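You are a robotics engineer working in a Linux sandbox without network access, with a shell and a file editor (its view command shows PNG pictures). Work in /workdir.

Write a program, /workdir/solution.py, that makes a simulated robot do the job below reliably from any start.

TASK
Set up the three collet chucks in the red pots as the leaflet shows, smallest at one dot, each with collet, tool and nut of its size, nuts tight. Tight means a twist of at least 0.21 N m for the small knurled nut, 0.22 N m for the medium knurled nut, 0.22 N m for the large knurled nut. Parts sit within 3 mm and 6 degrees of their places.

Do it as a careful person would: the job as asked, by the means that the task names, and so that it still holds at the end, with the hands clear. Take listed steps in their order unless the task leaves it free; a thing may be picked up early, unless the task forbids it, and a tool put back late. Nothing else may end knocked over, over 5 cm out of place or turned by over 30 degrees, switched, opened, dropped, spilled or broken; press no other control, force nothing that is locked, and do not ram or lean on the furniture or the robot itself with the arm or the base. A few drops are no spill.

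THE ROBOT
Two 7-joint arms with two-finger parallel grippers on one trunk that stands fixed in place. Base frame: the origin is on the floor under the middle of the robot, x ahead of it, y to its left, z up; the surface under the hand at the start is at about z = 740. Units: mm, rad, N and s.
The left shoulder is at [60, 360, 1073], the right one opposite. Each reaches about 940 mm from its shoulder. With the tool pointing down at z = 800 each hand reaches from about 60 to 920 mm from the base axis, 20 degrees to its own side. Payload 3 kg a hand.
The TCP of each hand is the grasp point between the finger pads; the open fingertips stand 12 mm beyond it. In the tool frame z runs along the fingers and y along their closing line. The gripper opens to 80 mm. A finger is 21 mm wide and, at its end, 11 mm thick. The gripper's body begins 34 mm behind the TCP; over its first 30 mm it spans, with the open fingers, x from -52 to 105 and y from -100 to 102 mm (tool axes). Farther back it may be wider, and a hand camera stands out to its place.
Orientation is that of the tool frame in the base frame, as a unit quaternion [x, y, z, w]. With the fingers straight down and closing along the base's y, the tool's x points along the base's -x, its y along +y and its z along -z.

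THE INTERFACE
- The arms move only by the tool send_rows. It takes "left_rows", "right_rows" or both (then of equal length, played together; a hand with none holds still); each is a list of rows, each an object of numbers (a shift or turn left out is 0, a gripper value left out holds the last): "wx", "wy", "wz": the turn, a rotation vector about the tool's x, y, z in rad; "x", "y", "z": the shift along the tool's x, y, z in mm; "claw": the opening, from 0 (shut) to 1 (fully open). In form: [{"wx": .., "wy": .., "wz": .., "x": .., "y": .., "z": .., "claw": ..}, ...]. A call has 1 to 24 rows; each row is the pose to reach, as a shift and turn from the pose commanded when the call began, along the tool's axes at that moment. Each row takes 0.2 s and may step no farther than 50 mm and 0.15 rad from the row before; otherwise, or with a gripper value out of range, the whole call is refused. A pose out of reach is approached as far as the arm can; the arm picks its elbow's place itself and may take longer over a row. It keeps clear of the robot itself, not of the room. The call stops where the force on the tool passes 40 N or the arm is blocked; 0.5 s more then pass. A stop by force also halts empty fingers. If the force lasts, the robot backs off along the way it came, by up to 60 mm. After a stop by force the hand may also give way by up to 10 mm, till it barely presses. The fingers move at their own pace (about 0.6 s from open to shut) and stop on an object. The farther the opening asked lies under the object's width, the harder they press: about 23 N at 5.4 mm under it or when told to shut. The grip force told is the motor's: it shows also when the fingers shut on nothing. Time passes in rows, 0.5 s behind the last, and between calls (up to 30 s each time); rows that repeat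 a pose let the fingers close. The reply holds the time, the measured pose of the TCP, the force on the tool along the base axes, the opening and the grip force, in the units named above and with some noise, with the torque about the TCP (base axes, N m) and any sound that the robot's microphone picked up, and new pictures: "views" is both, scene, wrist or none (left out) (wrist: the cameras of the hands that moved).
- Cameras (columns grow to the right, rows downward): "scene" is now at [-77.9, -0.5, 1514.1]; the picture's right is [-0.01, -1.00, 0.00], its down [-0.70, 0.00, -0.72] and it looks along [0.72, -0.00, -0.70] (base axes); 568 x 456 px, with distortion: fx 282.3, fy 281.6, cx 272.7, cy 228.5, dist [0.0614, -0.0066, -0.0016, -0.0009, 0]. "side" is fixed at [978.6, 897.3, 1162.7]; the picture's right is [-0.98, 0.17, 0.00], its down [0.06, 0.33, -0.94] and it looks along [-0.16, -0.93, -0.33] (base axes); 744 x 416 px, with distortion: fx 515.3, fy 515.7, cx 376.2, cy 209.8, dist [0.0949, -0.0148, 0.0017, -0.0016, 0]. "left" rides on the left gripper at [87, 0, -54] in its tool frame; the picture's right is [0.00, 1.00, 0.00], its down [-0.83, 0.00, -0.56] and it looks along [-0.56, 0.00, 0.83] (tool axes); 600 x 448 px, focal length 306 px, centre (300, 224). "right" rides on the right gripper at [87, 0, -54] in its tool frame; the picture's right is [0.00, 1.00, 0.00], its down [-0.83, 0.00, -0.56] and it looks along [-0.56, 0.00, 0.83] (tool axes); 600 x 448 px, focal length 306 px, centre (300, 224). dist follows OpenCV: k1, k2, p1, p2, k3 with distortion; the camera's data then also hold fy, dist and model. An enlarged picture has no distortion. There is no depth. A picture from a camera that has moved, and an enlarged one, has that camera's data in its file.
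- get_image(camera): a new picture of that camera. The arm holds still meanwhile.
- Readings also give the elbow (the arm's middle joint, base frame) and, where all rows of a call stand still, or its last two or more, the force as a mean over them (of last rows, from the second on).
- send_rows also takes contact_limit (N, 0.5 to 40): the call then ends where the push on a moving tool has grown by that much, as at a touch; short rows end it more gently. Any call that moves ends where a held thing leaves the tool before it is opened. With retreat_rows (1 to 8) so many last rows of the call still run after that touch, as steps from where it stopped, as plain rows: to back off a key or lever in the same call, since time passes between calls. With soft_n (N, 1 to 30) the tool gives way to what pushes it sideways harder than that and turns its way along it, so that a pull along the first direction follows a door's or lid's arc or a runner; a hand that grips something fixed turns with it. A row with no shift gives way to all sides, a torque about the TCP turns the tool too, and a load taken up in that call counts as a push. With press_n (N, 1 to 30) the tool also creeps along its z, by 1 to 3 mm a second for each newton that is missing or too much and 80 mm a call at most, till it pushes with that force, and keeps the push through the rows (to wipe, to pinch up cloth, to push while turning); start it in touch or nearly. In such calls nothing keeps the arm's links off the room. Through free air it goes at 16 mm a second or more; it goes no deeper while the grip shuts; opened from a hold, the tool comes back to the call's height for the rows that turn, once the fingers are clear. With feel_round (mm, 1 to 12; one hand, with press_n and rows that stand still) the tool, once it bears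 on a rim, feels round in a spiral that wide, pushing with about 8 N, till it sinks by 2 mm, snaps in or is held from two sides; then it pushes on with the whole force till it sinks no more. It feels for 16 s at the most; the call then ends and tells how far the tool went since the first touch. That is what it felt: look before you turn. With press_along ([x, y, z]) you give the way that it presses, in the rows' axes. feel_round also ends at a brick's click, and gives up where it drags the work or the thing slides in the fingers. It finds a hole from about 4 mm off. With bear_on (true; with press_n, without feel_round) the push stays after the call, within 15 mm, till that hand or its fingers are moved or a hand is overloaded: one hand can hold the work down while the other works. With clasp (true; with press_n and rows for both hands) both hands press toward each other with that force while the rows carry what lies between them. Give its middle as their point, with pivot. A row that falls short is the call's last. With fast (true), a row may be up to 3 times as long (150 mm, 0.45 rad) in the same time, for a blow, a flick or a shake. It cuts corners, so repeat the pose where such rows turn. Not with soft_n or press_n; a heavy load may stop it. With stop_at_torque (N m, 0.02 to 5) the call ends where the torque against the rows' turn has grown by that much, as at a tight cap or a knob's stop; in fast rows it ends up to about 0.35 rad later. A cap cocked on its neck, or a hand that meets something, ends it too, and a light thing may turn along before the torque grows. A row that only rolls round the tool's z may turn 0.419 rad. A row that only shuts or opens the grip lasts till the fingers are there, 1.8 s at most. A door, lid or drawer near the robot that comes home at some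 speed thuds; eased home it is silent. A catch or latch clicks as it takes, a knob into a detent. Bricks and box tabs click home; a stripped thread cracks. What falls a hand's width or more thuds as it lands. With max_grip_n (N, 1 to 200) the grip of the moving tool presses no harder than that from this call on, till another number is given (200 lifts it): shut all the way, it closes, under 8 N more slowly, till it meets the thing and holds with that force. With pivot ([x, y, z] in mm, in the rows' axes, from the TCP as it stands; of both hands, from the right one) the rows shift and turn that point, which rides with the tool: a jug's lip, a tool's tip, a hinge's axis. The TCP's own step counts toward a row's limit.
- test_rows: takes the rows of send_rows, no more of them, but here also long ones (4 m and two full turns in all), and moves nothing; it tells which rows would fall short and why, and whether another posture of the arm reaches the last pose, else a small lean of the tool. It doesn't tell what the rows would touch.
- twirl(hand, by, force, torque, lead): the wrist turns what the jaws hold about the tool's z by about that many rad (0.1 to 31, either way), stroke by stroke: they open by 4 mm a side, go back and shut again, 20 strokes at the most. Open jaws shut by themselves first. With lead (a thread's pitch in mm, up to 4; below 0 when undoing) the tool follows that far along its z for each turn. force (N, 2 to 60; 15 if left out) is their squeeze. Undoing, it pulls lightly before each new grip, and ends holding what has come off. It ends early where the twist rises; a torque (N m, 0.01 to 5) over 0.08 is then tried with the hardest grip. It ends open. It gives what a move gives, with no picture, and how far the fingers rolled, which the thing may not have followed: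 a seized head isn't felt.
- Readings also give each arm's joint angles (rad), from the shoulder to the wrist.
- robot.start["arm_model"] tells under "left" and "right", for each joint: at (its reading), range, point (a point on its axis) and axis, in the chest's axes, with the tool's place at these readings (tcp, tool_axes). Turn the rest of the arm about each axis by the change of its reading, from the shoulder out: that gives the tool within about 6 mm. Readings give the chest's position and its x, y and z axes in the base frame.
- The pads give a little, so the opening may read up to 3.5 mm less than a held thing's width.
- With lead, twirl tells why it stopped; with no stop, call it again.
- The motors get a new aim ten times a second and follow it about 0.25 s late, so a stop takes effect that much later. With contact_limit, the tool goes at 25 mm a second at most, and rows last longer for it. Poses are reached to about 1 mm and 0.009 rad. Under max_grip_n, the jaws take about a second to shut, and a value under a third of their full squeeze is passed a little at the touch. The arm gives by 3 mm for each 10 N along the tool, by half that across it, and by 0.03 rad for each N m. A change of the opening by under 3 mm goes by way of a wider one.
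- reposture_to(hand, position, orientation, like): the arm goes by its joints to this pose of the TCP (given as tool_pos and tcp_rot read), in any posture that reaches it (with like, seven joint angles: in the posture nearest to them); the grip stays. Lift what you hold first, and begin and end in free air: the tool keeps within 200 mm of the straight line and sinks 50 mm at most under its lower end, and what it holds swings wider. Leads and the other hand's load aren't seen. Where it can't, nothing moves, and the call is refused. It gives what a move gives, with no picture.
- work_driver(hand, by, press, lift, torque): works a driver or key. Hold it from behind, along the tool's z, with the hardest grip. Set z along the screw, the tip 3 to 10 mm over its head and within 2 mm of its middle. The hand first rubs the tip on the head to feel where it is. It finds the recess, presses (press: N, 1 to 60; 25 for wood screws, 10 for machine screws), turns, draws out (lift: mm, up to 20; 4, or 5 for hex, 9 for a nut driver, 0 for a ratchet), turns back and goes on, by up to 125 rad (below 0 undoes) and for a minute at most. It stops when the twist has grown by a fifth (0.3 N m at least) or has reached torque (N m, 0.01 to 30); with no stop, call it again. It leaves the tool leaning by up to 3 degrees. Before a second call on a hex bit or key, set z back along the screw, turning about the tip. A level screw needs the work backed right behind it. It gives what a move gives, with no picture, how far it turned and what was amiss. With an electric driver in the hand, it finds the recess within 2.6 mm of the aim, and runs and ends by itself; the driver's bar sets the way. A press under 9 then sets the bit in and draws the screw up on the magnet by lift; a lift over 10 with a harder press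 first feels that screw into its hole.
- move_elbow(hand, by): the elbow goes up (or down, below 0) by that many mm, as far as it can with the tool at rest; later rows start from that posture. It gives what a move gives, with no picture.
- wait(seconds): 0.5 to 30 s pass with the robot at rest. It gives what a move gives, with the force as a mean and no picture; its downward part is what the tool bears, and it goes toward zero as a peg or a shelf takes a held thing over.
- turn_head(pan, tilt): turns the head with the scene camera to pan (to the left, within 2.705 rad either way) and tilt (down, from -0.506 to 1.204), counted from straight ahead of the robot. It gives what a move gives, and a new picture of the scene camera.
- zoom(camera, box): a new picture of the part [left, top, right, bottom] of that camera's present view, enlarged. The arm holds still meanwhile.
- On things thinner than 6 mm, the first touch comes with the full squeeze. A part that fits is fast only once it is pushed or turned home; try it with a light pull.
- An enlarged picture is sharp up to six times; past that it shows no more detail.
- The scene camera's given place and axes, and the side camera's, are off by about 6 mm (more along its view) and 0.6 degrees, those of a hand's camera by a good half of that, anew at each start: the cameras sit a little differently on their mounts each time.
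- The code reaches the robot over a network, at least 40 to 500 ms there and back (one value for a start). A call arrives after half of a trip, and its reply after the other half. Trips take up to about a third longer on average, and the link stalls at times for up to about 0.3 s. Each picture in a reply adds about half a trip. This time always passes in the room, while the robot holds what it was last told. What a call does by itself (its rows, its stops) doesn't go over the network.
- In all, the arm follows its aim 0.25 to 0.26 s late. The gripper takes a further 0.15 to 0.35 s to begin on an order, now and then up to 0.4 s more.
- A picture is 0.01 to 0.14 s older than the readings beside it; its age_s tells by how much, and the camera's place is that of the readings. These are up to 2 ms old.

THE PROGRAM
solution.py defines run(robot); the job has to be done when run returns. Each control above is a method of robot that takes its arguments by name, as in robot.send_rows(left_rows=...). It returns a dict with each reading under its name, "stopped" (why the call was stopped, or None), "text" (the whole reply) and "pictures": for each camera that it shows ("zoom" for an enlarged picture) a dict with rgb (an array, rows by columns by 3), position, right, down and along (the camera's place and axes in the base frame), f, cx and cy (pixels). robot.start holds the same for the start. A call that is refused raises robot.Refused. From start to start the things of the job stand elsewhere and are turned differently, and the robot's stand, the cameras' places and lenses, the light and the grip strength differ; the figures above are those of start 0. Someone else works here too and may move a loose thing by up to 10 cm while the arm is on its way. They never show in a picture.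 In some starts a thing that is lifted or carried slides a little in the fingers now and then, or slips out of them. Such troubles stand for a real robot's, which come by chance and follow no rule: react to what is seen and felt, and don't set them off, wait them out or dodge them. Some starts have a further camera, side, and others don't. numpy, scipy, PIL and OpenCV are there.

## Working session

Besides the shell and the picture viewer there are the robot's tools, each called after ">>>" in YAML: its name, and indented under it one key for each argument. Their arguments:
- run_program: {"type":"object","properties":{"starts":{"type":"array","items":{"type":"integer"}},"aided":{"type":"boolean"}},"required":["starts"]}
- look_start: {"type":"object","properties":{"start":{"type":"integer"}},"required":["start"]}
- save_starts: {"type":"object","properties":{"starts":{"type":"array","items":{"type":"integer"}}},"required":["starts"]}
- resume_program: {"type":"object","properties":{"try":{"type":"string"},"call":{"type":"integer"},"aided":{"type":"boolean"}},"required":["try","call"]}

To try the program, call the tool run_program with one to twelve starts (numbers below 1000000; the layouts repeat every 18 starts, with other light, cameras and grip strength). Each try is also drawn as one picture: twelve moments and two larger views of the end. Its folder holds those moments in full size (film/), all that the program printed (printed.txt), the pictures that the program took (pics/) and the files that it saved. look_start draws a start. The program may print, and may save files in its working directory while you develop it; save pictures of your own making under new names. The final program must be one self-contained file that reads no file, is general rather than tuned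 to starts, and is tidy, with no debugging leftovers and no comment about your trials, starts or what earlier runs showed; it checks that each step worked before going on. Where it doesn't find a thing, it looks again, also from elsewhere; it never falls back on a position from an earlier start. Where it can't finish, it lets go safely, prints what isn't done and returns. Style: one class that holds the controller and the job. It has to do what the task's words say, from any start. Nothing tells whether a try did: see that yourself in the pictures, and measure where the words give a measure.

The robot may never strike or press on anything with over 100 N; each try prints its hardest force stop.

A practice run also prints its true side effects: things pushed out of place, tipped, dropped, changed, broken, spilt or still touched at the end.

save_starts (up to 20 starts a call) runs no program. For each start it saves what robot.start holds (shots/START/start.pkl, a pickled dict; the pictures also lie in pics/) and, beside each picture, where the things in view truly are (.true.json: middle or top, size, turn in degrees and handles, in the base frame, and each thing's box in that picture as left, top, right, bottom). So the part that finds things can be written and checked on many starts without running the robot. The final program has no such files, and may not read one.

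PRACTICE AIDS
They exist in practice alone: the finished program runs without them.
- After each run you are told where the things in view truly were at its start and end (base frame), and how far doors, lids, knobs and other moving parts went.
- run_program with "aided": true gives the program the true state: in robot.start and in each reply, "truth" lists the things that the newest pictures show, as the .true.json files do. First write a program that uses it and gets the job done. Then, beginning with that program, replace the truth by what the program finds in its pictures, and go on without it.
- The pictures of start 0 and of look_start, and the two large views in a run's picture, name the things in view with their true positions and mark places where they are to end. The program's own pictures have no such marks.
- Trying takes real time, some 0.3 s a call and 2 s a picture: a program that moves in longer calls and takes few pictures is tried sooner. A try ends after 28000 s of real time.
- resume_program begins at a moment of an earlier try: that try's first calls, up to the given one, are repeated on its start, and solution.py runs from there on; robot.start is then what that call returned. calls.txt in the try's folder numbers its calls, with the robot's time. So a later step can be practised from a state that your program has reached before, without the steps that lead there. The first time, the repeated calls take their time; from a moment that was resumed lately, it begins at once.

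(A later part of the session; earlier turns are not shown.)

```bash
cd /workdir && cat src/e_move.py src/g_job.py
```

```text
    # ---------------------------------------------------------------- moving

    def call(self, name, **arguments):
        try:
            reply = getattr(self.robot, name)(**arguments)
        except self.robot.Refused as refusal:
            raise Trouble(f'{name} was refused: {refusal}') from refusal
        self.state.update({key: value for key, value in reply.items() if key.startswith(tuple(HANDS))})
        return reply

    def tool(self, hand):
        """The measured place and axes of a hand's TCP."""
        return (np.array(self.state[f'{hand}_tool_pos'], float),
                Rotation.from_quat(self.state[f'{hand}_tcp_rot']).as_matrix())

    def stance(self, hand):
        """The measured pose as x, y, z, yaw, lean and cant, the yaw counted the way the wrist is wound."""
        place, axes = self.tool(hand)
        yaw, lean, cant = angles_of(axes)
        wound = self.bearing(hand, place) + HANDS[hand] * self.state[f'{hand}_joint angles'][6]
        return np.r_[place, wound + wrap(yaw - wound), lean, cant]

    @staticmethod
    def bearing(hand, places):
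        return np.arctan2(places[..., 1] - SHOULDER[1] * HANDS[hand], places[..., 0] - SHOULDER[0])

    def rows(self, hand, stances):
        place, axes = self.tool(hand)
        shifts = (stances[:, :3] - place) @ axes
        turns = Rotation.from_matrix(axes.T @ attitude(stances[:, 3:])).as_rotvec()
        for before, vector in zip(turns, turns[1:]):
            if np.linalg.norm(vector - before) > np.pi:
                vector -= 2 * np.pi * unit(vector)
        return [dict(zip(('x', 'y', 'z', 'wx', 'wy', 'wz'), map(float, row))) for row in np.c_[shifts, turns]]

    @staticmethod
    def spaced(corners, step, angle):
        """Stances along a line through corners, at most step and angle apart."""
        stances = []
        for a, b in zip(corners, corners[1:]):
            count = max(np.linalg.norm(b[:3] - a[:3]) / step, np.linalg.norm(b[3:] - a[3:]) / angle, 1)
            stances += list(np.linspace(a, b, int(np.ceil(count - 1e-6)) + 1)[1:])
        return np.array(stances)

    def follow(self, hand, *corners, step=42., gap=None, **options):
        """Moves through stances and gives the reason for a stop, if there was one."""
        stances = self.spaced([self.stance(hand), *corners], step, .125)
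        for part in np.array_split(stances, np.ceil(len(stances) / 21)):
            lead_in = self.spaced([self.stance(hand), part[0]], step * 1.1, .1)
            if len(lead_in) > 4:
                return 'it fell behind'
            rows = self.rows(hand, np.vstack([lead_in, part[1:]]))
            if gap is not None:
                rows[0]['claw'] = min(gap / 80, 1.)
            stopped = self.call('send_rows', **{f'{hand}_rows': rows}, **options)['stopped']
            if stopped:
                return stopped
        return None

    def go(self, hand, *corners, **options):
        """Moves through free air."""
        for way in (corners, corners[-1:]):
            stopped = self.follow(hand, *way, **options)
            error = self.stance(hand) - corners[-1]
            if stopped or np.linalg.norm(error[:3]) > 25:
                break
            if np.linalg.norm(error[:3]) < 8 and np.linalg.norm(wrap(error[3:])) < .08:
                return
        raise Trouble(f'the {hand} hand did not get through: {stopped or "out of reach"}')

    def trim(self, hand, stance, tolerance=.3):
        """Takes out what error a move has left."""
        for _ in range(3):
            error = self.stance(hand) - stance
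            if np.linalg.norm(error[:2]) < tolerance and np.linalg.norm(error[3:]) < .012:
                break
            self.go(hand, stance)

    def grip(self, hand, gap):
        self.call('send_rows', **{f'{hand}_rows': [{'claw': min(gap / 80, 1.)}]})
        return self.state[f'{hand}_finger_gap']

    def route(self, hand, start, goal, load=None):
        """Corners of a way that clears everything between two stances, and loose parts wherever they may be."""
        loose = max([0] + [part.shape.length for part in self.parts.values() if not part.done and part.kind != 'tool'])
        line = np.vstack([start, self.spaced([start, goal], 20., .06)])
        needed = line[:, 2] - self.headroom(hand, line, 80., WIDE, load, loose)
        needed[[0, -1]] = np.maximum(needed[[0, -1]], line[[0, -1], 2])
        needed = np.maximum.reduce([needed, np.r_[needed[1:], 0], np.r_[0, needed[:-1]]])
        line[:, 2] = np.minimum(np.maximum.accumulate(needed), np.maximum.accumulate(needed[::-1])[::-1])
        return [*line[:-1:2], line[-1], goal]

    def make_way(self, hand):
        for other in HANDS:
            if other != hand and not self.parked(other):
                self.park(other)

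    def travel(self, hand, goal, load=None, **options):
        self.make_way(hand)
        *way, goal = self.route(hand, self.stance(hand), goal, load)
        self.go(hand, *way, **options)
        self.lift_elbow(hand)
        self.go(hand, goal, **options)

    def lift_elbow(self, hand):
        """Brings the elbow back up where it has drifted aside."""
        sag = self.posture(hand, self.stance(hand)[None]).elbows[0][0, 2] - self.state[f'{hand}_elbow'][2]
        if sag > 12:
            self.call('move_elbow', hand=hand, by=float(sag))

    @staticmethod
    def parking(hand):
        return np.r_[PARK * (1, HANDS[hand], 1), -.6 * HANDS[hand], 0, 0]

    def parked(self, hand):
        return np.linalg.norm(self.stance(hand)[:3] - self.parking(hand)[:3]) < 30

    def park(self, hand):
        self.go(hand, *self.route(hand, self.stance(hand), self.parking(hand)))
        self.lift_elbow(hand)

    def reachable(self, hand, *stances):
        """Whether the arm can get from where it is to each of these stances in turn, over the top."""
        self.make_way(hand)
        corners = [self.stance(hand)]
        for stance in stances:
            height = max(corners[-1][2], stance[2])
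            corners += [np.r_[corners[-1][:2], height, corners[-1][3:]], np.r_[stance[:2], height, stance[3:]], stance]
        way = self.spaced(corners, 400., .9)
        return 'fall short' not in self.call('test_rows', **{f'{hand}_rows': self.rows(hand, way[:24])})['text']

    # ---------------------------------------------------------------- room for the arm

    def chart(self, part=None, counts=(True, True, True)):
        """Draws up the height maps: one of what may hide a part, and one each for the fingers, hand and arm.

        counts tells for which of the three the part itself is in the way. A lost part may stand in any pot.
        """
        def add(heights, things):
            heights = heights.copy()
            for thing in things:
                if thing and thing.pose:
                    points = placed(thing.shape.cloud, thing.pose)
                    np.maximum.at(heights, self.cells(points), (points[:, 2] - TABLE).astype(np.float32))
            return heights

        self.heights = add(self.ground, [other for other in self.parts.values() if other is not part])
        lost = [other for other in self.parts.values()
                if other.first and (other.doubtful or not other.pose) and other.tries < MOST_TRIES]
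        rest = add(self.heights, self.spots + [spot for other in lost for spot in self.pot_spots(other)])
        whole = add(rest, [part])
        self.layers, self.widened = [whole if count else rest for count in counts], {}

    def height_near(self, layer, radius, points):
        if (layer, radius) not in self.widened:
            disc = cv2.getStructuringElement(cv2.MORPH_ELLIPSE, (2 * round(radius / CELL) + 1,) * 2)
            self.widened[layer, radius] = cv2.dilate(self.layers[layer], disc)
        return TABLE + self.widened[layer, radius][self.cells(points)]

    @staticmethod
    def posture(hand, stances):
        """The places and angles of the wrist of an arm that has its elbow up, and where the elbow may sway to."""
        axes, shoulder = attitude(stances[:, 3:]), SHOULDER * (1, HANDS[hand], 1)
        z = axes[..., 2]
        flange = stances[:, :3] - WRIST_BACK * z
        wrist = flange - WRIST_ASIDE * unit((flange - shoulder) * (1, 1, 0))
        for _ in range(3):
            ray = wrist - shoulder
            span, level = np.linalg.norm(ray, axis=1), unit(ray * (1, 1, 0))
            corner = np.arccos(np.clip((span ** 2 + FOREARM ** 2 - UPPER_ARM ** 2) / (2 * span * FOREARM), -1, 1))
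            pitch = (np.arcsin(unit(ray)[:, 2]) - corner - FOREARM_KINK)[:, None]
            forearm = level * np.cos(pitch) + UP * np.sin(pitch)
            bend = np.arccos((forearm * z).sum(1))
            aside = unit(forearm - z * np.cos(bend)[:, None])
            wrist = flange - WRIST_ASIDE * aside
        roll = HANDS[hand] * np.arctan2(-(aside * axes[..., 1]).sum(1), -(aside * axes[..., 0]).sum(1))
        middle = np.mean(ROLL_RANGE)
        ray = unit(wrist - shoulder)
        upward, hub = unit(UP - ray * ray[:, 2:]), wrist - ray * FOREARM * np.cos(corner)[:, None]
        upward = upward * FOREARM * np.sin(corner)[:, None]
        elbows = [hub + upward * np.cos(sway) + np.cross(upward, ray) * np.sin(sway)
                  for sway in (0, -ELBOW_SWAY, ELBOW_SWAY)]
        return Record(wrist=wrist, flange=flange, elbows=elbows, forearm=forearm, bend=bend,
                      roll=middle + wrap(roll - middle), span=np.linalg.norm(wrist - shoulder, axis=1),
                      flipped=((UP * np.cos(pitch) - level * np.sin(pitch)) * z).sum(1) > 0)

    def strain(self, hand, stances):
        """How awkward each stance is for the arm (infinite if out of reach); winds the yaws the wrist's way."""
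        arm = self.posture(hand, stances)
        wound = self.bearing(hand, stances) + HANDS[hand] * arm.roll
        stances[:, 3] = wound + wrap(stances[:, 3] - wound)
        play = np.minimum(arm.roll - ROLL_RANGE[0], ROLL_RANGE[1] - arm.roll)
        strain = ((np.maximum(arm.span - 635, 0) / 36) ** 2 + np.maximum(.6 - play, 0) * 2 +
                  np.maximum(.7 - arm.bend, 0) * 3 + 3 * arm.flipped)
        return np.where((arm.span < 704) & (arm.span > 230) & (play > .12) & (arm.bend > .25), strain, np.inf)

    def headroom(self, hand, stances, gap, margins, load=None, least=0.):
        """How far each stance could sink before the fingers, hand, load or arm come too near anything."""
        gap = np.broadcast_to(gap, len(stances))
        if len(stances) > 200:
            return np.concatenate([self.headroom(hand, stances[i:i + 200], gap[i:i + 200], margins, load, least)
                                   for i in range(0, len(stances), 200)])
        axes, arm = attitude(stances[:, 3:]), self.posture(hand, stances)
        body = self.body if load is None else np.vstack([self.body, load])
        finger = self.finger + gap[:, None, None] * (0, .5, 0)
        joints = [arm.flange + axes[..., 2] * 40, arm.flange - axes[..., 2] * 30, (arm.flange + arm.wrist) / 2,
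                  *(arm.wrist - arm.forearm * along for along in range(0, 300, 60))]
        clouds = [stances[:, None, :3] + points @ axes.transpose(0, 2, 1)
                  for points in (np.hstack([finger, finger * (1, -1, 1)]), body)]
        joints += [(elbow + arm.wrist) / 2 for elbow in arm.elbows]
        clouds.append(np.hstack([joint[:, None] + ARM_RADIUS * self.bowl for joint in joints] +
                                [elbow[:, None] + ELBOW_RADIUS * self.bowl for elbow in arm.elbows]))
        return np.min([(cloud[..., 2] - above - np.maximum(self.height_near(layer, aside, cloud), TABLE + least)).min(1)
                       for layer, (cloud, (aside, above)) in enumerate(zip(clouds, margins))], 0)

    # ---------------------------------------------------------------- handling

    def pinch(self, move):
        """Grips a part after a last look from just above it, notes its pose in the hand and gives the gap."""
        part, hand = move.part, move.hand
        part.failed.append(move)
        self.chart(part)
        lift = max(-self.headroom(hand, move.take[None], 80., ROOMY)[0], 40.)
        self.travel(hand, move.take + RISE * lift, gap=80)
        shot = self.shoot(hand, self.middle(part), part.shape.length * .55 + 22)
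        seen = self.polish(shot[1:2], part.shape, part.pose, 4 * np.eye(6)[:2], (4., 2.))
        seen = self.polish(shot[2:], part.shape, seen, 4 * np.eye(6)[:2], (1.6, 1.))
        shift = (seen.foot - part.pose.foot) / 2
        if seen.match < .6 * part.pose.match or np.linalg.norm(shift) > 1:
            shift = 0 * shift
            if not any(np.linalg.norm(other.take[:3] - move.take[:3]) < 20 for other in part.failed[-2:-1]):
                raise Trouble(f'the {part.name} may have been moved')
        stance = move.take + np.r_[shift, 0, 0, 0]
        self.go(hand, stance + RISE * lift, gap=move.open)
        self.trim(hand, stance + RISE * lift, 1.)
        if self.follow(hand, stance + RISE * 3, step=5., contact_limit=6):
            raise Trouble(f'the hand met something beside the {part.name}')
        if self.follow(hand, stance, contact_limit=4) and self.tool(hand)[0][2] > stance[2] + 2.5:
            self.follow(hand, stance, contact_limit=4)
        if self.tool(hand)[0][2] > stance[2] + 2.5:
            raise Trouble(f'the hand did not get down to the {part.name}')
        if move.sidle.any():
            self.follow(hand, self.stance(hand) + np.r_[move.sidle, 0, 0, 0], step=1., contact_limit=3)
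        gap = self.grip(hand, 0)
        place, axes = self.tool(hand)
        hold = Record(foot=(part.pose.foot + shift - place) @ axes, axis=part.pose.axis @ axes)
        self.carrying = Record(move=move, back=stance, hold=hold)
        self.chart(part, (False, False, False))
        return gap

    def take(self, move):
        """Grips a part across its axis, which the pads bring square between them."""
        part, (height, width, *_), gap = move.part, move.grip, self.pinch(move)
        hold = self.carrying.hold
        pads, hold.axis = (hold.foot + hold.axis * height) * (1, 0, 1), unit(hold.axis * (1, 0, 1))
        hold.foot = pads - hold.axis * height
        if part.kind == 'chuck' and height > FLANGE[1]:
            self.check_size(part, gap)
        if not width - 4.2 < gap < width + 1.5:
            raise Trouble(f'the fingers closed to {gap} mm on the {part.name}')

    def check_size(self, part, gap):
        """Exchanges two chucks in the records if the width of the nose in the fingers is that of the other."""
        for size, radius in enumerate(NOSE_RADIUS):
            other = self.parts['chuck', size]
            if other is not part and not other.done and abs(gap + .2 - 2 * radius) < .8:
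                part.pose, other.pose, other.doubtful = other.pose, part.pose, True
                raise Trouble(f'the {part.name} is really the {other.name}')

    def load(self):
        """Points of the part in the hand, in the tool's frame."""
        return placed(self.carrying.move.part.shape.cloud[::12], self.carrying.hold)

    def swings(self, move, hold):
        """The angles by which a part may have swung between the pads: far only where a chuck's weight pulls it."""
        part, play = move.part, 0 if move.part.kind == 'tool' else 8
        levers = [np.cross(attitude(stance[3:])[2], hold.axis * (CHUCK_BALANCE - move.grip[0]))[1]
                  for stance in (move.take, self.stance(move.hand)) if part.kind == 'chuck'] or [0]
        return np.radians(np.arange(-64 if min(levers) < -8 else -play, (64 if max(levers) > 8 else play) + 1, 2))

    def fit_hold(self, shot, part, pose, pads, closing, swings):
        """The best pose for a part that may have slid down between the pads or swung about their closing line."""
        tried, freedom, aside = [], np.zeros((4, 6)), unit(np.cross(closing, UP))
        shifts = np.array([UP * z + aside * x for z in np.arange(-14, 3.1) for x in np.arange(-4, 4.1)])
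        for angle in swings:
            swing = turn(closing * angle)
            swung = Record(foot=pads + swing @ (pose.foot - pads), axis=swing @ pose.axis)
            found, total = self.support(shot[1:2], lambda view: self.outline(view, part.shape, swung), shifts)
            merit = found / total - np.linalg.norm(shifts * (.006, .006, .002), axis=1) - .06 * abs(angle)
            tried.append(Record(foot=swung.foot + shifts[merit.argmax()], axis=swung.axis, merit=merit.max()))
        freedom[:3, :3], freedom[3, 3:] = (UP, closing * .5, aside * .5), closing * .02 * (len(swings) > 1)
        fits = [pose] + sorted(tried, key=lambda pose: -pose.merit)[:3]
        for view in shot[1:]:
            fits = [self.polish([view], part.shape, fit, freedom, (1.6, 1.)) for fit in fits]
        return max(fits, key=lambda fit: fit.match + .02 * (fit is fits[0]))

    def check_hold(self):
        """Looks at the part in the hand; if it has slid, notes its new pose there and says so."""
        move, hold = self.carrying.move, self.carrying.hold
        part, hand, (place, axes) = move.part, move.hand, self.tool(move.hand)
        if self.state[f'{hand}_finger_gap'] < move.grip[1] - 5:
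            raise Trouble(f'the {part.name} has left the fingers')
        pose = Record(foot=place + axes @ hold.foot, axis=axes @ hold.axis)
        shot = self.shoot(hand, pose.foot + pose.axis * part.shape.length / 2, part.shape.length * .45 + 16)
        pads = pose.foot + pose.axis * move.grip[0]
        seen = self.fit_hold(shot, part, pose, pads, axes[:, 1], self.swings(move, hold))
        if seen.match < .8 * SEEN:
            raise Trouble(f'the {part.name} sits askew in the fingers')
        slid = np.linalg.norm(seen.foot - pose.foot) > 2.2 or np.linalg.norm(seen.axis - pose.axis) > .035
        if slid:
            self.carrying.hold = Record(foot=(seen.foot - place) @ axes, axis=seen.axis @ axes)
        return slid

    def slant(self):
        return np.arctan2(self.carrying.hold.axis[0], -self.carrying.hold.axis[2])

    def aim(self):
        """The stance that brings the part in the hand to its target, the yaw as planned."""
        move = self.carrying.move
        yaw, axis = move.put[3], move.target.axis
        angles = yaw, wrap(self.slant() + np.arctan2(axis @ heading(yaw), axis[2])), 0
        return np.r_[move.target.foot - attitude(angles) @ self.carrying.hold.foot, angles]

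    def hover(self, height):
        """Brings the part in the hand over its target, until a look shows that it has not slid on the way."""
        for _ in range(3):
            if not self.check_hold():
                break
            self.go(self.carrying.move.hand, self.aim() + RISE * height, step=15.)
        return self.aim()

    def lower(self, hand, stance, limit):
        """Lowers a held part until it bears, slowly at the last; gives how far above the stance that was."""
        near = self.tool(hand)[0][2] < stance[2] + 4
        if near or not self.follow(hand, stance + RISE * 3, step=5., contact_limit=limit):
            self.follow(hand, stance - RISE * 1.5, step=1.5, contact_limit=limit)
        return self.tool(hand)[0][2] - stance[2]

    def insert(self, part, hand):
        """Lowers a held part into its seat from just above, feeling for the way in if it meets a rim."""
        depth, limit = ENTRY[part.kind](part.size), 8 if part.kind == 'chuck' else 4
        for _ in range(3):
            stance = self.hover(depth + 20)
            self.go(hand, stance + RISE * (depth + 11))
            self.trim(hand, stance + RISE * (depth + 11))
            short = self.lower(hand, stance, limit)
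            if short > DROP_IN[part.kind] and part.kind != 'chuck':
                self.call('send_rows', **{f'{hand}_rows': [{'z': 0.}] * 3}, press_n=6, feel_round=4,
                          press_along=list(-self.tool(hand)[1][2]))
                short = self.lower(hand, np.r_[self.stance(hand)[:2], stance[2:]], limit)
            if short < DROP_IN[part.kind]:
                return
            self.go(hand, np.r_[self.stance(hand)[:2], stance[2] + depth + 20, stance[3:]], step=10.)
        raise Trouble(f'the {part.name} did not go in')

    def carry(self, move):
        """Takes the part in the hand to its target, or to another if it has swung; gives the move as it was made."""
        part, hand = move.part, move.hand
        self.go(hand, self.stance(hand) + RISE * (90 if part.kind == 'chuck' else 30), step=10.)
        if part.kind == 'chuck' and self.check_hold():
            slant = 5 * round(np.degrees(self.slant()) / 5)
            if slant != move.key[2]:
                move = self.plan(part, {(*move.key[:2], slant, None): [(0, self.stance(hand), move.open)]})
                if not move:
                    raise Trouble(f'the {part.name} has swung too far')
                self.carrying.move = move
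        if self.at_pot(part, move.target):
            self.travel(hand, self.aim() + RISE * (ENTRY[part.kind](part.size) + 20), self.load())
            self.insert(part, hand)
        else:
            self.travel(hand, self.aim() + RISE * 40, self.load())
            stance = self.hover(40)
            self.lower(hand, stance + RISE * max(move.put[2] - stance[2], 0), 4)
        return move

    def handle(self, part):
        """Makes one move with a part and looks where it has come to."""
        move = self.plan(part) if len(part.failed) % 4 < 3 else None
        if not move:
            return self.dislodge(part)
        hand = move.hand
        self.take(move)
        if (part.kind == 'chuck' and self.at_pot(part) and self.at_pot(part, move.target)
                and abs(move.put[4] - move.take[4]) < .02):
            self.go(hand, self.stance(hand) + RISE * 3)
            self.go(hand, np.r_[self.aim()[:2], self.tool(hand)[0][2], self.aim()[3:]])
            self.lower(hand, self.aim(), 8)
        else:
            move = self.carry(move)
        return self.let_go(move)

    def dislodge(self, part):
        """Moves a part that cannot be gripped well where it is to a free place on the table."""
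        move = self.plan_escape(part)
        if self.pinch(move) < 2:
            raise Trouble(f'the fingers missed the {part.name}')
        lift = RISE * (30 + part.shape.length * (part.kind == 'chuck'))
        self.go(move.hand, move.take + RISE, move.take + lift, step=6.)
        self.travel(move.hand, move.put + lift, self.load())
        self.lower(move.hand, move.put + RISE * 1.5, 4)
        self.let_go(move)

    def let_go(self, move):
        part, hand = move.part, move.hand
        part.pose, part.failed = Record(foot=move.target.foot, axis=move.target.axis), []
        self.grip(hand, move.release)
        self.carrying = None
        self.go(hand, self.stance(hand) + RISE * 45, step=15.)
        self.look_again(part)

    def rise_of(self, part):
        """How far a part in its pot stands above its seat; None if it is elsewhere or awry."""
        if part.pose and part.pose.axis[2] > np.cos(np.radians(5)):
            top, seat = part.pose.foot + part.pose.axis * part.shape.length, self.seat(part)
            if np.linalg.norm(top[:2] - seat.foot[:2]) < 2.5:
                return top[2] - TABLE - SEAT_TOP[part.kind]
        return None

    def twirl(self, hand, angle):
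        """Runs a nut down by an angle or until it resists."""
        for by in np.full(2, angle / 2) if angle > 14 else [angle]:
            if self.call('twirl', hand=hand, by=float(by), lead=THREAD_PITCH, torque=TWIST_AIMED)['stopped']:
                break

    def wring(self, hand, start, gap):
        """Tightens a nut by slow strokes with the hardest grip; gives the twist that it is known to have taken.

        Fingers too weak for the twist aimed for slip round the nut, but draw it tighter with each stroke.
        """
        def takes(twist):
            self.go(hand, start)
            self.grip(hand, 0)
            rows = [{'wz': float(angle)} for angle in np.cumsum([.03] * 8 + [.11] * 16)]
            stopped = self.call('send_rows', **{f'{hand}_rows': rows}, stop_at_torque=twist)['stopped']
            self.grip(hand, gap)
            return bool(stopped)

        if not any(map(takes, [TWIST_SEATED] * 3)):
            return 0
        if list(itertools.islice(filter(takes, [TWIST_AIMED] * WRING_STROKES), WRING_STOPS)):
            return TWIST_AIMED
        return next(filter(takes, [TWIST_TIGHT] * 4), TWIST_SEATED)

    def tighten(self, part):
        """Screws down a nut that sits on its thread; it is done if it bears and is seen to have come down."""
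        self.chart(part, (False, True, True))
        way, gap = np.clip(self.rise_of(part) + NUT_TRAVEL, 0, NUT_TRAVEL), part.grips[0][1] + 14
        centre = np.r_[self.seat(part).foot[:2], TABLE + SEAT_TOP['nut'] - NUT_TRAVEL + 6]
        hand = min(HANDS, key=lambda hand: np.linalg.norm(centre - SHOULDER * (1, HANDS[hand], 1)))
        down = np.r_[centre, self.bearing(hand, centre) + HANDS[hand] * np.mean(ROLL_RANGE) + 1, 0, 0]
        start = down + RISE * way * .75
        self.travel(hand, start + RISE * 45, gap=gap)
        self.trim(hand, start + RISE * 45, 1.)
        if self.follow(hand, start, step=5., contact_limit=5):
            raise Trouble(f'the hand met something over the {part.name}')
        if part.jammed:
            self.call('twirl', hand=hand, by=-4, lead=-THREAD_PITCH)
            self.grip(hand, gap)
        self.trim(hand, start)
        self.twirl(hand, 2 * np.pi * way / THREAD_PITCH + 1.5)
        twist = self.wring(hand, down, gap)
        self.go(hand, self.stance(hand) + RISE * 45, step=15.)
        self.look_again(part)
        rise = self.rise_of(part)
        part.done = twist > 0 and rise is not None and abs(rise + NUT_TRAVEL) < 1.5
        part.jammed = twist > 0 and not part.done
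        if not part.done:
            raise Trouble(f'the {part.name} is not tight')
        print(f'The {part.name} took a twist of {twist} N m.' if twist >= TWIST_TIGHT else
              f'The {part.name} is as tight as the fingers can turn it; they slip before its twist can be read.')

    def advance(self, part):
        """Takes the next step with a part whose pose is known."""
        rise = self.rise_of(part)
        if part.kind == 'nut' and rise is not None and rise < 2.5:
            self.tighten(part)
        elif not self.seated(part):
            self.handle(part)
        part.done = part.done or self.seated(part)

    def seated(self, part):
        rise = self.rise_of(part)
        return part.kind != 'nut' and rise is not None and abs(rise) < 2

    def recover(self):
        """Gets the hands clear after a step went wrong, putting back what is held."""
        if self.carrying:
            part, hand, back = self.carrying.move.part, self.carrying.move.hand, self.carrying.back
            if self.state[f'{hand}_finger_gap'] > 2:
                self.chart(part, (False, False, False))
                if np.linalg.norm(self.stance(hand) - back) > 3:
                    self.follow(hand, *self.route(hand, self.stance(hand), back + RISE * 60, self.load()))
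                    self.lower(hand, back, 4)
                self.grip(hand, self.state[f'{hand}_finger_gap'] + 10)
            self.carrying = None
        for hand in HANDS:
            if self.tool(hand)[0][2] < TABLE + 200:
                self.follow(hand, self.stance(hand) + RISE * 60, step=15.)

    def set_up(self, kind):
        """Works on the three parts of a kind in turn until each is seen in its place."""
        parts = [part for part in self.parts.values() if part.kind == kind]
        while todo := [part for part in parts if not part.done and part.tries < MOST_TRIES]:
            part = min(todo, key=lambda part: (bool(part.pose) and not part.doubtful, part.setbacks))
            try:
                if not part.pose:
                    self.search(part)
                    part.tries += 0 if part.pose else SEARCH_TRIES
                elif part.doubtful:
                    self.look_again(part)
                else:
                    self.advance(part)
                    part.tries += .4
            except FAULTS as trouble:
                print(f'{trouble}; trying again')
                part.tries, part.setbacks, part.doubtful = part.tries + 1, part.setbacks + (not self.carrying), True
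                self.recover()
        if not all(part.done for part in parts):
            raise Trouble(f'not every {kind} could be set up')

    def run(self):
        try:
            self.get_bearings()
            for kind in KINDS:
                self.set_up(kind)
        except FAULTS as trouble:
            print(f'Giving up: {trouble}')
        try:
            self.recover()
            self.chart()
            for hand in HANDS:
                self.park(hand)
        except FAULTS as trouble:
            print(f'Could not park: {trouble}')
        missing = [part.name for part in self.parts.values() if not part.done]
        print('Not done: ' + ', '.join(missing) if missing else 'All three chucks are set up.')


def run(robot):
    Fitter(robot).run()
```

```bash
cd /workdir && cat src/d_parts.py
```

```text
    # ---------------------------------------------------------------- finding parts

    @staticmethod
    def cells(points):
        cell = np.round((points[..., :2] - CORNER) / CELL).astype(int)
        return np.clip(cell[..., 1], 0, GRID[0] - 1), np.clip(cell[..., 0], 0, GRID[1] - 1)

    @staticmethod
    def middle(part, pose=None):
        pose = pose or part.pose
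        return pose.foot + pose.axis * (np.mean(FLANGE) if part.kind == 'chuck' else part.shape.length / 2)

    @staticmethod
    def lying_tilt(part):
        """The tilt at which a part lies on a level surface."""
        (r, z), tilts = part.shape.skin.T, np.radians(np.arange(70, 90.1, .5))[:, None]
        return tilts[(np.cos(tilts) * (part.shape.length * .45 - z) + np.sin(tilts) * r).max(1).argmin(), 0]

    def rest_pose(self, part, place, height, tilt=0., azimuth=0.):
        """The pose with the part's middle over a place and its lowest point at a height."""
        r, z = part.shape.skin.T
        pose = Record(foot=np.zeros(3), axis=tilted(tilt, azimuth))
        pose.foot = np.r_[place[:2] - self.middle(part, pose)[:2],
                          TABLE + height - (z * np.cos(tilt) - r * np.sin(tilt)).min()]
        return pose

    def scan(self, views, part, poses, spread, step):
        """Slides each pose over the table to where it meets the most edges; the best come first."""
        steps = np.arange(-spread, spread + .1, step)
        shifts, tried = np.array([(x, y, 0) for x in steps for y in steps]), []
        for pose in poses:
            found, total = self.support(views, lambda view: self.outline(view, part.shape, pose), shifts)
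            merit = found - .15 * total
            tried.append(Record(foot=pose.foot + shifts[merit.argmax()], axis=pose.axis, merit=merit.max()))
        return sorted(tried, key=lambda pose: -pose.merit)

    def discount(self, views, part, pose):
        """Marks down the fit of a lying tool whose edges go on beyond its ends, or that floats or is sunk in."""
        found, total = self.support(views, lambda view: self.outline(view, part.shape, pose),
                                    pose.axis * (part.shape.length + 3) * np.array([[-1], [1]]))
        share = np.clip(2 * (1 - (found / (total + 15)).max() / max(pose.match, .01)), 0, 1)
        line = pose.foot + np.linspace(-4, part.shape.length + 4, 40)[:, None] * pose.axis
        floor = self.heights[self.cells(line)]
        gaps = line[:, 2] - part.shape.radius - TABLE - floor
        if gaps.reshape(2, -1).min(1).max() > 1.2 or np.mean((gaps < -2.5) & (floor == PLATE[2])) > .3:
            share *= .7
        pose.match, pose.merit = pose.match * share, pose.merit - abs(pose.merit) * (1 - share)
        return pose

    def settle(self, stages, part, pose, rests=True):
        """Polishes a pose from coarse views to fine; one that rests leaves its rest only if that fits better."""
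        loose, upright, free = np.diag([4, 4, 4, .1, .1, .1]), abs(pose.axis[2]) > .99, pose
        for views in stages:
            pose = self.polish(views, part.shape, pose, loose[[0, 1, 5]], (1.6, 1.))
            free = self.polish(views, part.shape, free, loose, (1.6, 1.))
        if part.kind == 'tool':
            return pose if upright else max((self.discount(stages[-1], part, fit) for fit in (pose, free)),
                                            key=lambda fit: fit.merit)
        moved = np.linalg.norm(free.axis - pose.axis) > .025 or abs(free.foot[2] - pose.foot[2]) > 1.2
        return free if free.match > pose.match + rests * (.04 if upright else .02) and (moved or not rests) else pose

    def check_ends(self, views, part, pose):
        """Turns the pose of a lying tool end for end if need be: along its shank the shading changes least."""
        changes, counts = np.zeros(2), np.full(2, 1e-6)
        for view in views:
            side = unit(np.cross(pose.axis, view.eye - pose.foot)) * part.shape.radius
            points = (pose.foot + np.linspace(.06, .94, 41)[:, None] * part.shape.length * pose.axis +
                      np.linspace(-.6, .6, 5)[:, None, None] * side)
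            shade = np.log(self.sample(view.tone, self.project(view, points))[..., 1] + 10)
            seen = self.in_sight(points + UP * part.shape.radius, view.eye)
            seen = (seen[:, 1:] & seen[:, :-1]).reshape(5, 2, 20)
            changes += (np.minimum(abs(np.diff(shade)), .1).reshape(5, 2, 20) * seen).sum((0, 2))
            counts += seen.sum((0, 2))
        if changes[0] * counts[1] > changes[1] * counts[0]:
            pose.foot, pose.axis = pose.foot + pose.axis * part.shape.length, -pose.axis

    def credible(self, views, part, pose):
        """Whether a fit has edges enough and the colour of its part, not that of the table or a white fixture."""
        points, colours = placed(part.shape.cloud[::3] * (.8, .8, 1), pose), np.zeros((1, 4))
        for view in views:
            seen = self.sample(np.dstack([view.tone, view.bare]), self.project(view, points)[None])[0]
            colours = np.vstack([colours, seen[self.in_sight(points, view.eye)]])
        red, green, blue, _ = np.median(colours, 0)
        darkest, brightest = TOOL_SHADE[part.size] if part.kind == 'tool' else (0, 255)
        white = green > 100 and red * 1.02 > blue > red * .8 and pose.axis[2] < .8
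        return (pose.match > SEEN and pose.merit > LEAST_MERIT[part.kind] and colours[:, 3].mean() < .3 and
                darkest < green < brightest and not white and (red > 1.3 * blue) == (part.kind == 'collet'))

    def floors(self, kind, place):
        """The heights on which a part near a place may rest, the likeliest first."""
        around = place + np.linspace(0, 14, 8)[:, None, None] * heading(YAWS)[:, :2]
        levels, counts = np.unique(self.ground[self.cells(around)], return_counts=True)
        in_rack = kind in RACKS and np.linalg.norm(self.holes[kind] - place, axis=1).min() < 10
        return ([RACKS[kind].floor] if in_rack else []) + list(map(float, levels[np.argsort(-counts)[:2]]))

    def upright_fits(self, stages, part, place):
        """Poses near a place in which a part stands on either end, or sits in a pot."""
        tilts = (0, np.pi)[:1 + (part.kind in ('collet', 'nut'))]
        in_pot = np.linalg.norm(self.pots - place, axis=1).min() < 12
        heights = SEAT_TOP[part.kind] - part.shape.length + np.array(RISES[part.kind])
        poses = [self.rest_pose(part, place, height, tilt)
                 for height in (heights if in_pot else self.floors(part.kind, place)) for tilt in tilts]
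        if not in_pot:
            far = self.scan(stages[0], part, poses, 18, 1.5)[:2]
            poses = far + self.scan(stages[1], part, poses[:len(tilts)], 6, 1)
        poses = self.scan(stages[1], part, poses, 2, .8)[:2]
        return [self.settle(stages[1:], part, pose, not in_pot) for pose in poses]

    def without_plate(self, view):
        """A view with the rim of the pots' plate blanked out, lest it outshine a dark part that lies next to it."""
        u, v = self.local(Record(at=self.pots.mean(0), yaw=self.row))
        beyond = np.float32(np.maximum(abs(u) - PLATE[0] / 2, abs(v) - PLATE[1] / 2))
        top, foot = (cv2.warpPerspective(beyond, self.plane(view, z), view.clear.shape[::-1]) for z in (PLATE[2], 0))
        return Record(**dict(vars(view), edges=view.edges * ((top < -1.2) | (np.minimum(top, foot) > 1.2))[..., None]))

    def lying_fits(self, stages, parts, place, lengthwise):
        """For each of some parts of one kind, poses near a place in which it lies or leans."""
        kind = parts[0].kind
        model, found = self.parts[kind, round(np.mean([part.size for part in parts]))], [[] for _ in parts]
        azimuths = np.radians(np.arange(0, 360, 4 if kind == 'tool' else 8))
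        if lengthwise is not None:
            azimuths = azimuths[abs(wrap(azimuths - lengthwise, np.pi)) < .35]
        views, step = stages[0], 1.8
        if kind == 'tool':
            stages = [list(map(self.without_plate, stage)) for stage in stages]
            views, step = stages[1], 1.2
        for height in self.floors(kind, place)[:2]:
            poses = [self.rest_pose(model, place, height, self.lying_tilt(model) - raised, azimuth)
                     for raised in (0, .25, .5, .75)[:4 if kind == 'chuck' else 2] for azimuth in azimuths]
            rough = [(self.middle(model, pose), np.arccos(pose.axis[2]) - self.lying_tilt(model),
                      np.arctan2(pose.axis[1], pose.axis[0]))
                     for pose in self.scan(views, model, poses, 18, step)[:4]]
            for middle, tilt, azimuth in rough + [(rough[0][0], -rough[0][1], rough[0][2] + np.pi)]:
                for part, fits in zip(parts, found):
                    pose = self.rest_pose(part, middle, height, tilt + self.lying_tilt(part), azimuth)
                    fits.append(self.settle(stages, part, self.scan(views, part, [pose], 5, 1)[0]))
        return found

    def identify(self, stages, parts, place, lengthwise=None):
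        """For each of some parts of one kind, its best pose near a place, if any; lengthwise hints at its azimuth."""
        found = [[pose for pose in self.upright_fits(stages, part, place) if self.credible(stages[0], part, pose)]
                 for part in parts]
        in_hole = np.linalg.norm(np.vstack([self.pots, self.holes['tool']]) - place, axis=1).min() < 10
        standing = lengthwise is None and any(pose.match > PLAIN for poses in found for pose in poses)
        if not standing and not (parts[0].kind == 'tool' and in_hole):
            for part, poses, more in zip(parts, found, self.lying_fits(stages, parts, place, lengthwise)):
                poses += [pose for pose in more if self.credible(stages[0], part, pose)]
        return [max(poses, key=lambda pose: pose.merit, default=None) for poses in found]

    def find_slots(self, views, part, pose):
        """The azimuth of the slots in the flange of a standing chuck: where their edges show and the rims do not."""
        half, steps = SLOT_HALF_WIDTH, (np.arange(6)[:, None] + .5) / 6
        mouth, arc = np.sqrt(FLANGE_RADIUS ** 2 - half ** 2), np.linspace(-.28, .28, 6)
        corners = np.array([(mouth, -half, 0), (SLOT_FLOOR, -half, 0), (SLOT_FLOOR, half, 0), (mouth, half, 0)])
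        lines = [(a + UP * z, b + UP * z) for z in FLANGE for a, b in zip(corners, corners[1:])]
        lines += [(corner + UP * FLANGE[0], corner + UP * FLANGE[1]) for corner in corners[::3]]
        notch = np.vstack([a + (b - a) * steps for a, b in lines]), np.repeat([(b - a) / 6 for a, b in lines], 6, 0)
        rims = (np.vstack([FLANGE_RADIUS * heading(arc) + UP * z for z in np.add(FLANGE, (.6, -.7))]),
                2.7 * np.tile(heading(arc + np.pi / 2), (2, 1)))
        upright = turn(np.cross(UP, pose.axis))

        def found(azimuth, points, tangents):
            def draw(view):
                eye = (view.eye - pose.foot) @ frame
                top = points * (1, 1, 0) + UP * np.maximum(points[:, 2:], FLANGE[1])
                seen = self.unhidden(part.shape, top, eye) & ((points[:, 2] > FLANGE[1] - 1) | (eye[0] > abs(eye[1])))
                return pose.foot + points[seen] @ frame.T, tangents[seen] @ frame.T

            length = 0
            for frame in (upright @ turn(UP * azimuth), upright @ turn(UP * (azimuth + np.pi))):
                on_edges, total = self.support(views, draw)
                length += on_edges[0] - .15 * total[0]
            return length

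        azimuths = np.radians(np.arange(0, 180, 1.5))
        score = np.array([found(azimuth, *notch) - found(azimuth, *rims) for azimuth in azimuths])
        near = azimuths[score.argmax()] + np.radians(np.arange(-3, 3.1, .25))
        return near[np.convolve([found(azimuth, *notch) for azimuth in near], np.hanning(9), 'same').argmax()]

    def snap(self, hand, window=None):
        """A picture from a hand at rest, whole or enlarged, its camera placed by the reading of the TCP."""
        self.call('wait', seconds=.5)
        reply = self.call('zoom', camera=hand, box=window) if window else self.call('get_image', camera=hand)
        picture = dict(reply['pictures']['zoom' if window else hand])
        axes = np.stack([picture[key] for key in ('right', 'down', 'along')], 1)
        picture['position'] = self.tool(hand)[0] + axes @ (CAMERA_AT @ CAMERA_AXES)
        return picture

    def survey(self):
        """Wide pictures of the table from both hands."""
        views = []
        for hand, side in HANDS.items():
            for x, y, yaw, lean in SURVEY:
                angles = yaw * side, np.radians(lean), 0
                eye = x, y * side, self.survey_height
                self.travel(hand, np.r_[eye - attitude(angles) @ CAMERA_AT, angles], gap=80)
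                views.append(self.view(hand, self.snap(hand)))
        self.paint(views)
        return views

    def spot(self, kind, place, height, lengthwise=None):
        part = self.parts[kind, 1]
        return Record(kind=kind, place=place, lengthwise=lengthwise, shape=part.shape,
                      pose=self.rest_pose(part, place, height))

    def pot_spots(self, part):
        """The seats into which a part may have fallen, its own first."""
        return [self.spot(part.kind, self.pots[size], SEAT_TOP[part.kind] - part.shape.length)
                for size in np.roll(range(3), -part.size)]

    def find_spots(self, views):
        """Notes where the colours say that parts may be, the likeliest of each kind first."""
        free = (cv2.erode(self.bench.astype(np.uint8), np.ones((15, 15), np.uint8)) > 0) & ~self.leaflet
        table = free & (self.ground == 0)
        seeds = [('chuck', self.peaks(self.vote(views, 'dark', 26) * table, 18, .3)),
                 ('chuck', self.peaks(self.vote(views, 'dark', 62) * free * (self.ground != PLATE[2]), 20, .45)),
                 ('collet', self.peaks(self.vote(views, 'gold', 16) * free, 7, .35)),
                 ('tool', self.holes['tool']),
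                 ('nut', self.peaks(self.vote(views, 'dark', 14) * table, 13, .5))]
        self.spots = []
        self.chart()
        spots = []
        for kind, places in seeds:
            for place in [] if all(self.parts[kind, size].pose for size in range(3)) else places:
                floor = RACKS[kind].floor if kind in RACKS and self.ground[self.cells(place)] > PLATE[2] else 0
                spot = self.spot(kind, place, floor)
                fits = [(self.scan(views, part, [self.rest_pose(part, place, floor)], 4.5, 1.5)[0], part.shape)
                        for part in self.parts.values() if part.kind == kind]
                spot.pose, spot.shape = max(fits, key=lambda fit: fit[0].merit)
                spots.append(spot)
        standing = [spot for spot in spots if spot.pose.merit > 0]
        spots = sorted(standing, key=lambda spot: -spot.pose.merit) + [
            spot for spot in spots if all(np.linalg.norm(spot.place - other.place) > 20 for other in standing)]
        self.spots = [spot for spot in spots if not self.explained(spot)]
        self.chart()

    def new_spots(self, views, kind):
        """The places, other than those of known parts, where something has come since the first survey."""
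        votes = np.max([self.vote(views, 'new', height) * (abs(self.ground + 8 - height) < 9)
                        for height in (5, 14, 20, 38, 64)], 0) * (self.bench & ~self.leaflet)
        joined = cv2.morphologyEx((votes > .42).astype(np.uint8), cv2.MORPH_CLOSE, np.ones((3, 3), np.uint8))
        count, labels = cv2.connectedComponents(joined)
        weights, spots = np.bincount(labels.ravel(), votes.ravel(), count) * (np.arange(count) > 0), []
        for label in np.argsort(-weights)[:min((weights > 8).sum(), 4)]:
            points = CORNER + CELL * np.argwhere(labels == label)[:, ::-1]
            spread, axes = np.linalg.eigh(np.cov(points.T))
            slender = kind == 'tool' and spread[1] > 5 * spread[0]
            spots.append(self.spot(kind, points.mean(0), np.median(self.ground[labels == label]),
                                   np.arctan2(axes[1, 1], axes[0, 1]) if slender else None))
        return spots

    def explained(self, spot):
        """Whether a known part stands or lies at a spot, other than a seated one that may carry what is sought."""
        for part in self.parts.values():
            if part.pose and not (part.done and part.kind != spot.kind):
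                offset, axis = spot.place - part.pose.foot[:2], part.pose.axis[:2]
                along = np.clip(offset @ axis / max(axis @ axis, 1e-6), 0, part.shape.length)
                if np.linalg.norm(offset - along * axis) < part.shape.radius + 3:
                    return True
        return False

    def vantage(self, spot, slant, hands, unlike, distances=(190., 270.)):
        """A hand and a stance from which its camera sees a spot at a slant.

        It is best far round from the yaws in unlike, and not where the spot was lately looked at from in vain.
        """
        yaw, lean, distance = (a.ravel() for a in np.meshgrid(YAWS, (0, .3, -.25), distances))
        eyes = spot + distance[:, None] * tilted(slant, yaw + np.pi)
        ring = spot + 12 * heading(YAWS[::3])
        cost = abs(lean) * 2 + (distance - distances[0]) / 60 + sum(1 + np.cos(yaw - other) for other in unlike)
        cost += 6 * (1 - np.array([self.in_sight(ring, eye).mean() for eye in eyes]))
        cost += sum(1.5 * (abs(wrap(yaw - other)) < .5) for place, other in self.looks
                    if np.linalg.norm(place - spot) < 25)
        cost[abs(slant + lean - CAMERA_PITCH + .16) > .32] = np.inf
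        angles, choices = np.c_[yaw, lean, 0 * yaw], []
        for hand in hands:
            stances = np.c_[eyes - attitude(angles) @ CAMERA_AT, angles]
            total = cost + self.strain(hand, stances)
            away = abs(stances - self.stance(hand))
            total += away[:, 3] * .5 + np.linalg.norm(away[:, :3], axis=1) / 400 + self.parked(hand)
            total[self.headroom(hand, stances, 80., WIDE) < 0] = np.inf
            choices += [(total[i], hand, stances[i]) for i in np.flatnonzero(np.isfinite(total))]
        for _, hand, stance in sorted(choices, key=lambda choice: choice[0])[:8]:
            if self.reachable(hand, stance):
                return hand, stance
        return None, None

    def look_round(self, spot, extent, slants, count, hands=HANDS, lift=0.):
        """Up to count shots of a spot from different sides, at the first of some slants that can be had."""
        shots, yaws = [], []
        for slant in slants:
            hand, stance = self.vantage(spot + UP * lift, slant, hands, yaws)
            if hand:
                self.travel(hand, stance, gap=80)
                shots.append(self.shoot(hand, spot, extent))
                yaws.append(stance[3])
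            if len(shots) == count:
                break
        if not shots:
            raise Trouble('there is no place to look from')
        self.looks += [(spot, yaw) for yaw in yaws]
        return shots

    def shoot(self, hand, spot, extent):
        """An enlarged picture round a spot, as views from coarse to fine."""
        place, axes = self.tool(hand)
        *across, depth = ((spot - place) @ axes - CAMERA_AT) @ CAMERA_AXES
        pixel = np.array(across) * CAMERA_FOCAL / depth + PICTURE / 2
        half = PICTURE / 2 * np.clip(extent * CAMERA_FOCAL / depth / (PICTURE[1] / 2), 1 / 6, 1)
        pixel = np.clip(pixel, half, PICTURE - half)
        picture = self.snap(hand, [round(v) for v in (*pixel - half, *pixel + half)])
        return [self.view(hand, picture, self.state[f'{hand}_finger_gap'], max(picture['f'] / depth / density, 1))
                for density in (.8, 1.6, 3.4)]

    def inspect(self, spot, parts, lengthwise=None):
        """Looks closely at a spot from two sides, and gives the shots and the best pose there for each part."""
        self.chart(parts[0] if len(parts) == 1 else None)
        shots = self.look_round(spot, parts[-1].shape.length * .55 + 22, (.7, .25, .45, .9), 2)
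        return shots, self.identify(list(zip(*shots)), parts, spot[:2], lengthwise)

    def calibrate(self):
        """Surveys the table, sets the cameras right and finds the fixtures."""
        for hand in HANDS:
            self.follow(hand, self.stance(hand) + RISE * max(PARK[2] - self.stance(hand)[2], 0))
        self.ground, self.spots = np.zeros(GRID, np.float32), []
        self.chart()
        views = self.survey()
        self.match_features(views)
        self.find_pots(views)
        self.refine_mounts(views)
        self.find_fixtures(views)
        self.find_spots(views)
        middle = np.r_[self.pots[1], TABLE + POT_TOP / 2]
        close = [shot[-1] for hand in reversed(HANDS)
                 for shot in self.look_round(middle, 115, (.7, .25) * 3, 4, [hand], POT_TOP / 2 + 15)]
        self.refine_mounts(views + close)
        self.read_dots(close)
        self.first_survey = [Record(tone=view.tone, plane=self.plane(view, 0)) for view in views]

    def get_bearings(self):
        """Calibrates, from another height again if the fixtures are not made out."""
        for height in SURVEY_HEIGHTS:
            self.survey_height = height
            try:
                return self.calibrate()
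            except FAULTS as trouble:
                print(f'{trouble}; looking again from elsewhere')
        raise Trouble('the things on the table were not made out')

    def accept(self, part, pose, shots):
        part.pose, part.first, part.doubtful, pose.slots = pose, part.first or pose, False, None
        views, self.looks = [shot[-1] for shot in shots], []
        if part.kind == 'chuck' and pose.axis[2] > .99:
            pose.slots = self.find_slots(views, part, pose)
        if part.kind == 'tool' and pose.axis[2] < .9:
            self.check_ends(views, part, pose)

    def try_spots(self, kind, spots):
        """Inspects spots until all parts of a kind are known, sharing the sizes out among what is seen."""
        parts = [part for part in self.parts.values() if part.kind == kind and not part.done]
        known, sightings, worth, shares = [part.pose for part in parts], [], [], []
        for spot in spots:
            if all(part.pose for part in parts) or self.explained(spot):
                continue
            middle = np.r_[spot.place, self.middle(parts[0], spot.pose)[2]]
            try:
                sightings.append(self.inspect(middle, parts, spot.lengthwise))
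            except Trouble as trouble:
                print(f'{trouble}; looking at the next place')
                continue
            worth.append([pose.merit if pose and (pose.match > PLAIN or not before) else 0
                          for pose, before in zip(sightings[-1][1], known)])
            shares = [(i, j) for i, j in zip(*linear_sum_assignment(worth, maximize=True)) if worth[i][j] > 0]
            for j, part in enumerate(parts):
                part.pose = next((sightings[i][1][j] for i, share in shares if share == j), known[j])
        for i, j in shares:
            self.accept(parts[j], sightings[i][1][j], sightings[i][0])
        self.spots = [spot for spot in self.spots if spot.kind != kind and not self.explained(spot)]

    def look_again(self, part):
        """Inspects a part where it is thought to be; it is lost if it is not seen there."""
        shots, (pose,) = self.inspect(self.middle(part), [part])
        if pose:
            self.accept(part, pose, shots)
        else:
            part.pose = None

    def search(self, part):
        """Finds a part and the lost ones of its kind, with a new survey if the noted spots do not hold it."""
        kind = part.kind
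        self.try_spots(kind, [spot for spot in self.spots if spot.kind == kind] + self.pot_spots(part)[:1])
        if not part.pose:
            views = self.survey()
            self.mark_changes(views)
            self.find_spots(views)
            noted = [spot for spot in self.spots if spot.kind == kind]
            self.try_spots(kind, self.new_spots(views, kind) + noted + self.pot_spots(part))
```

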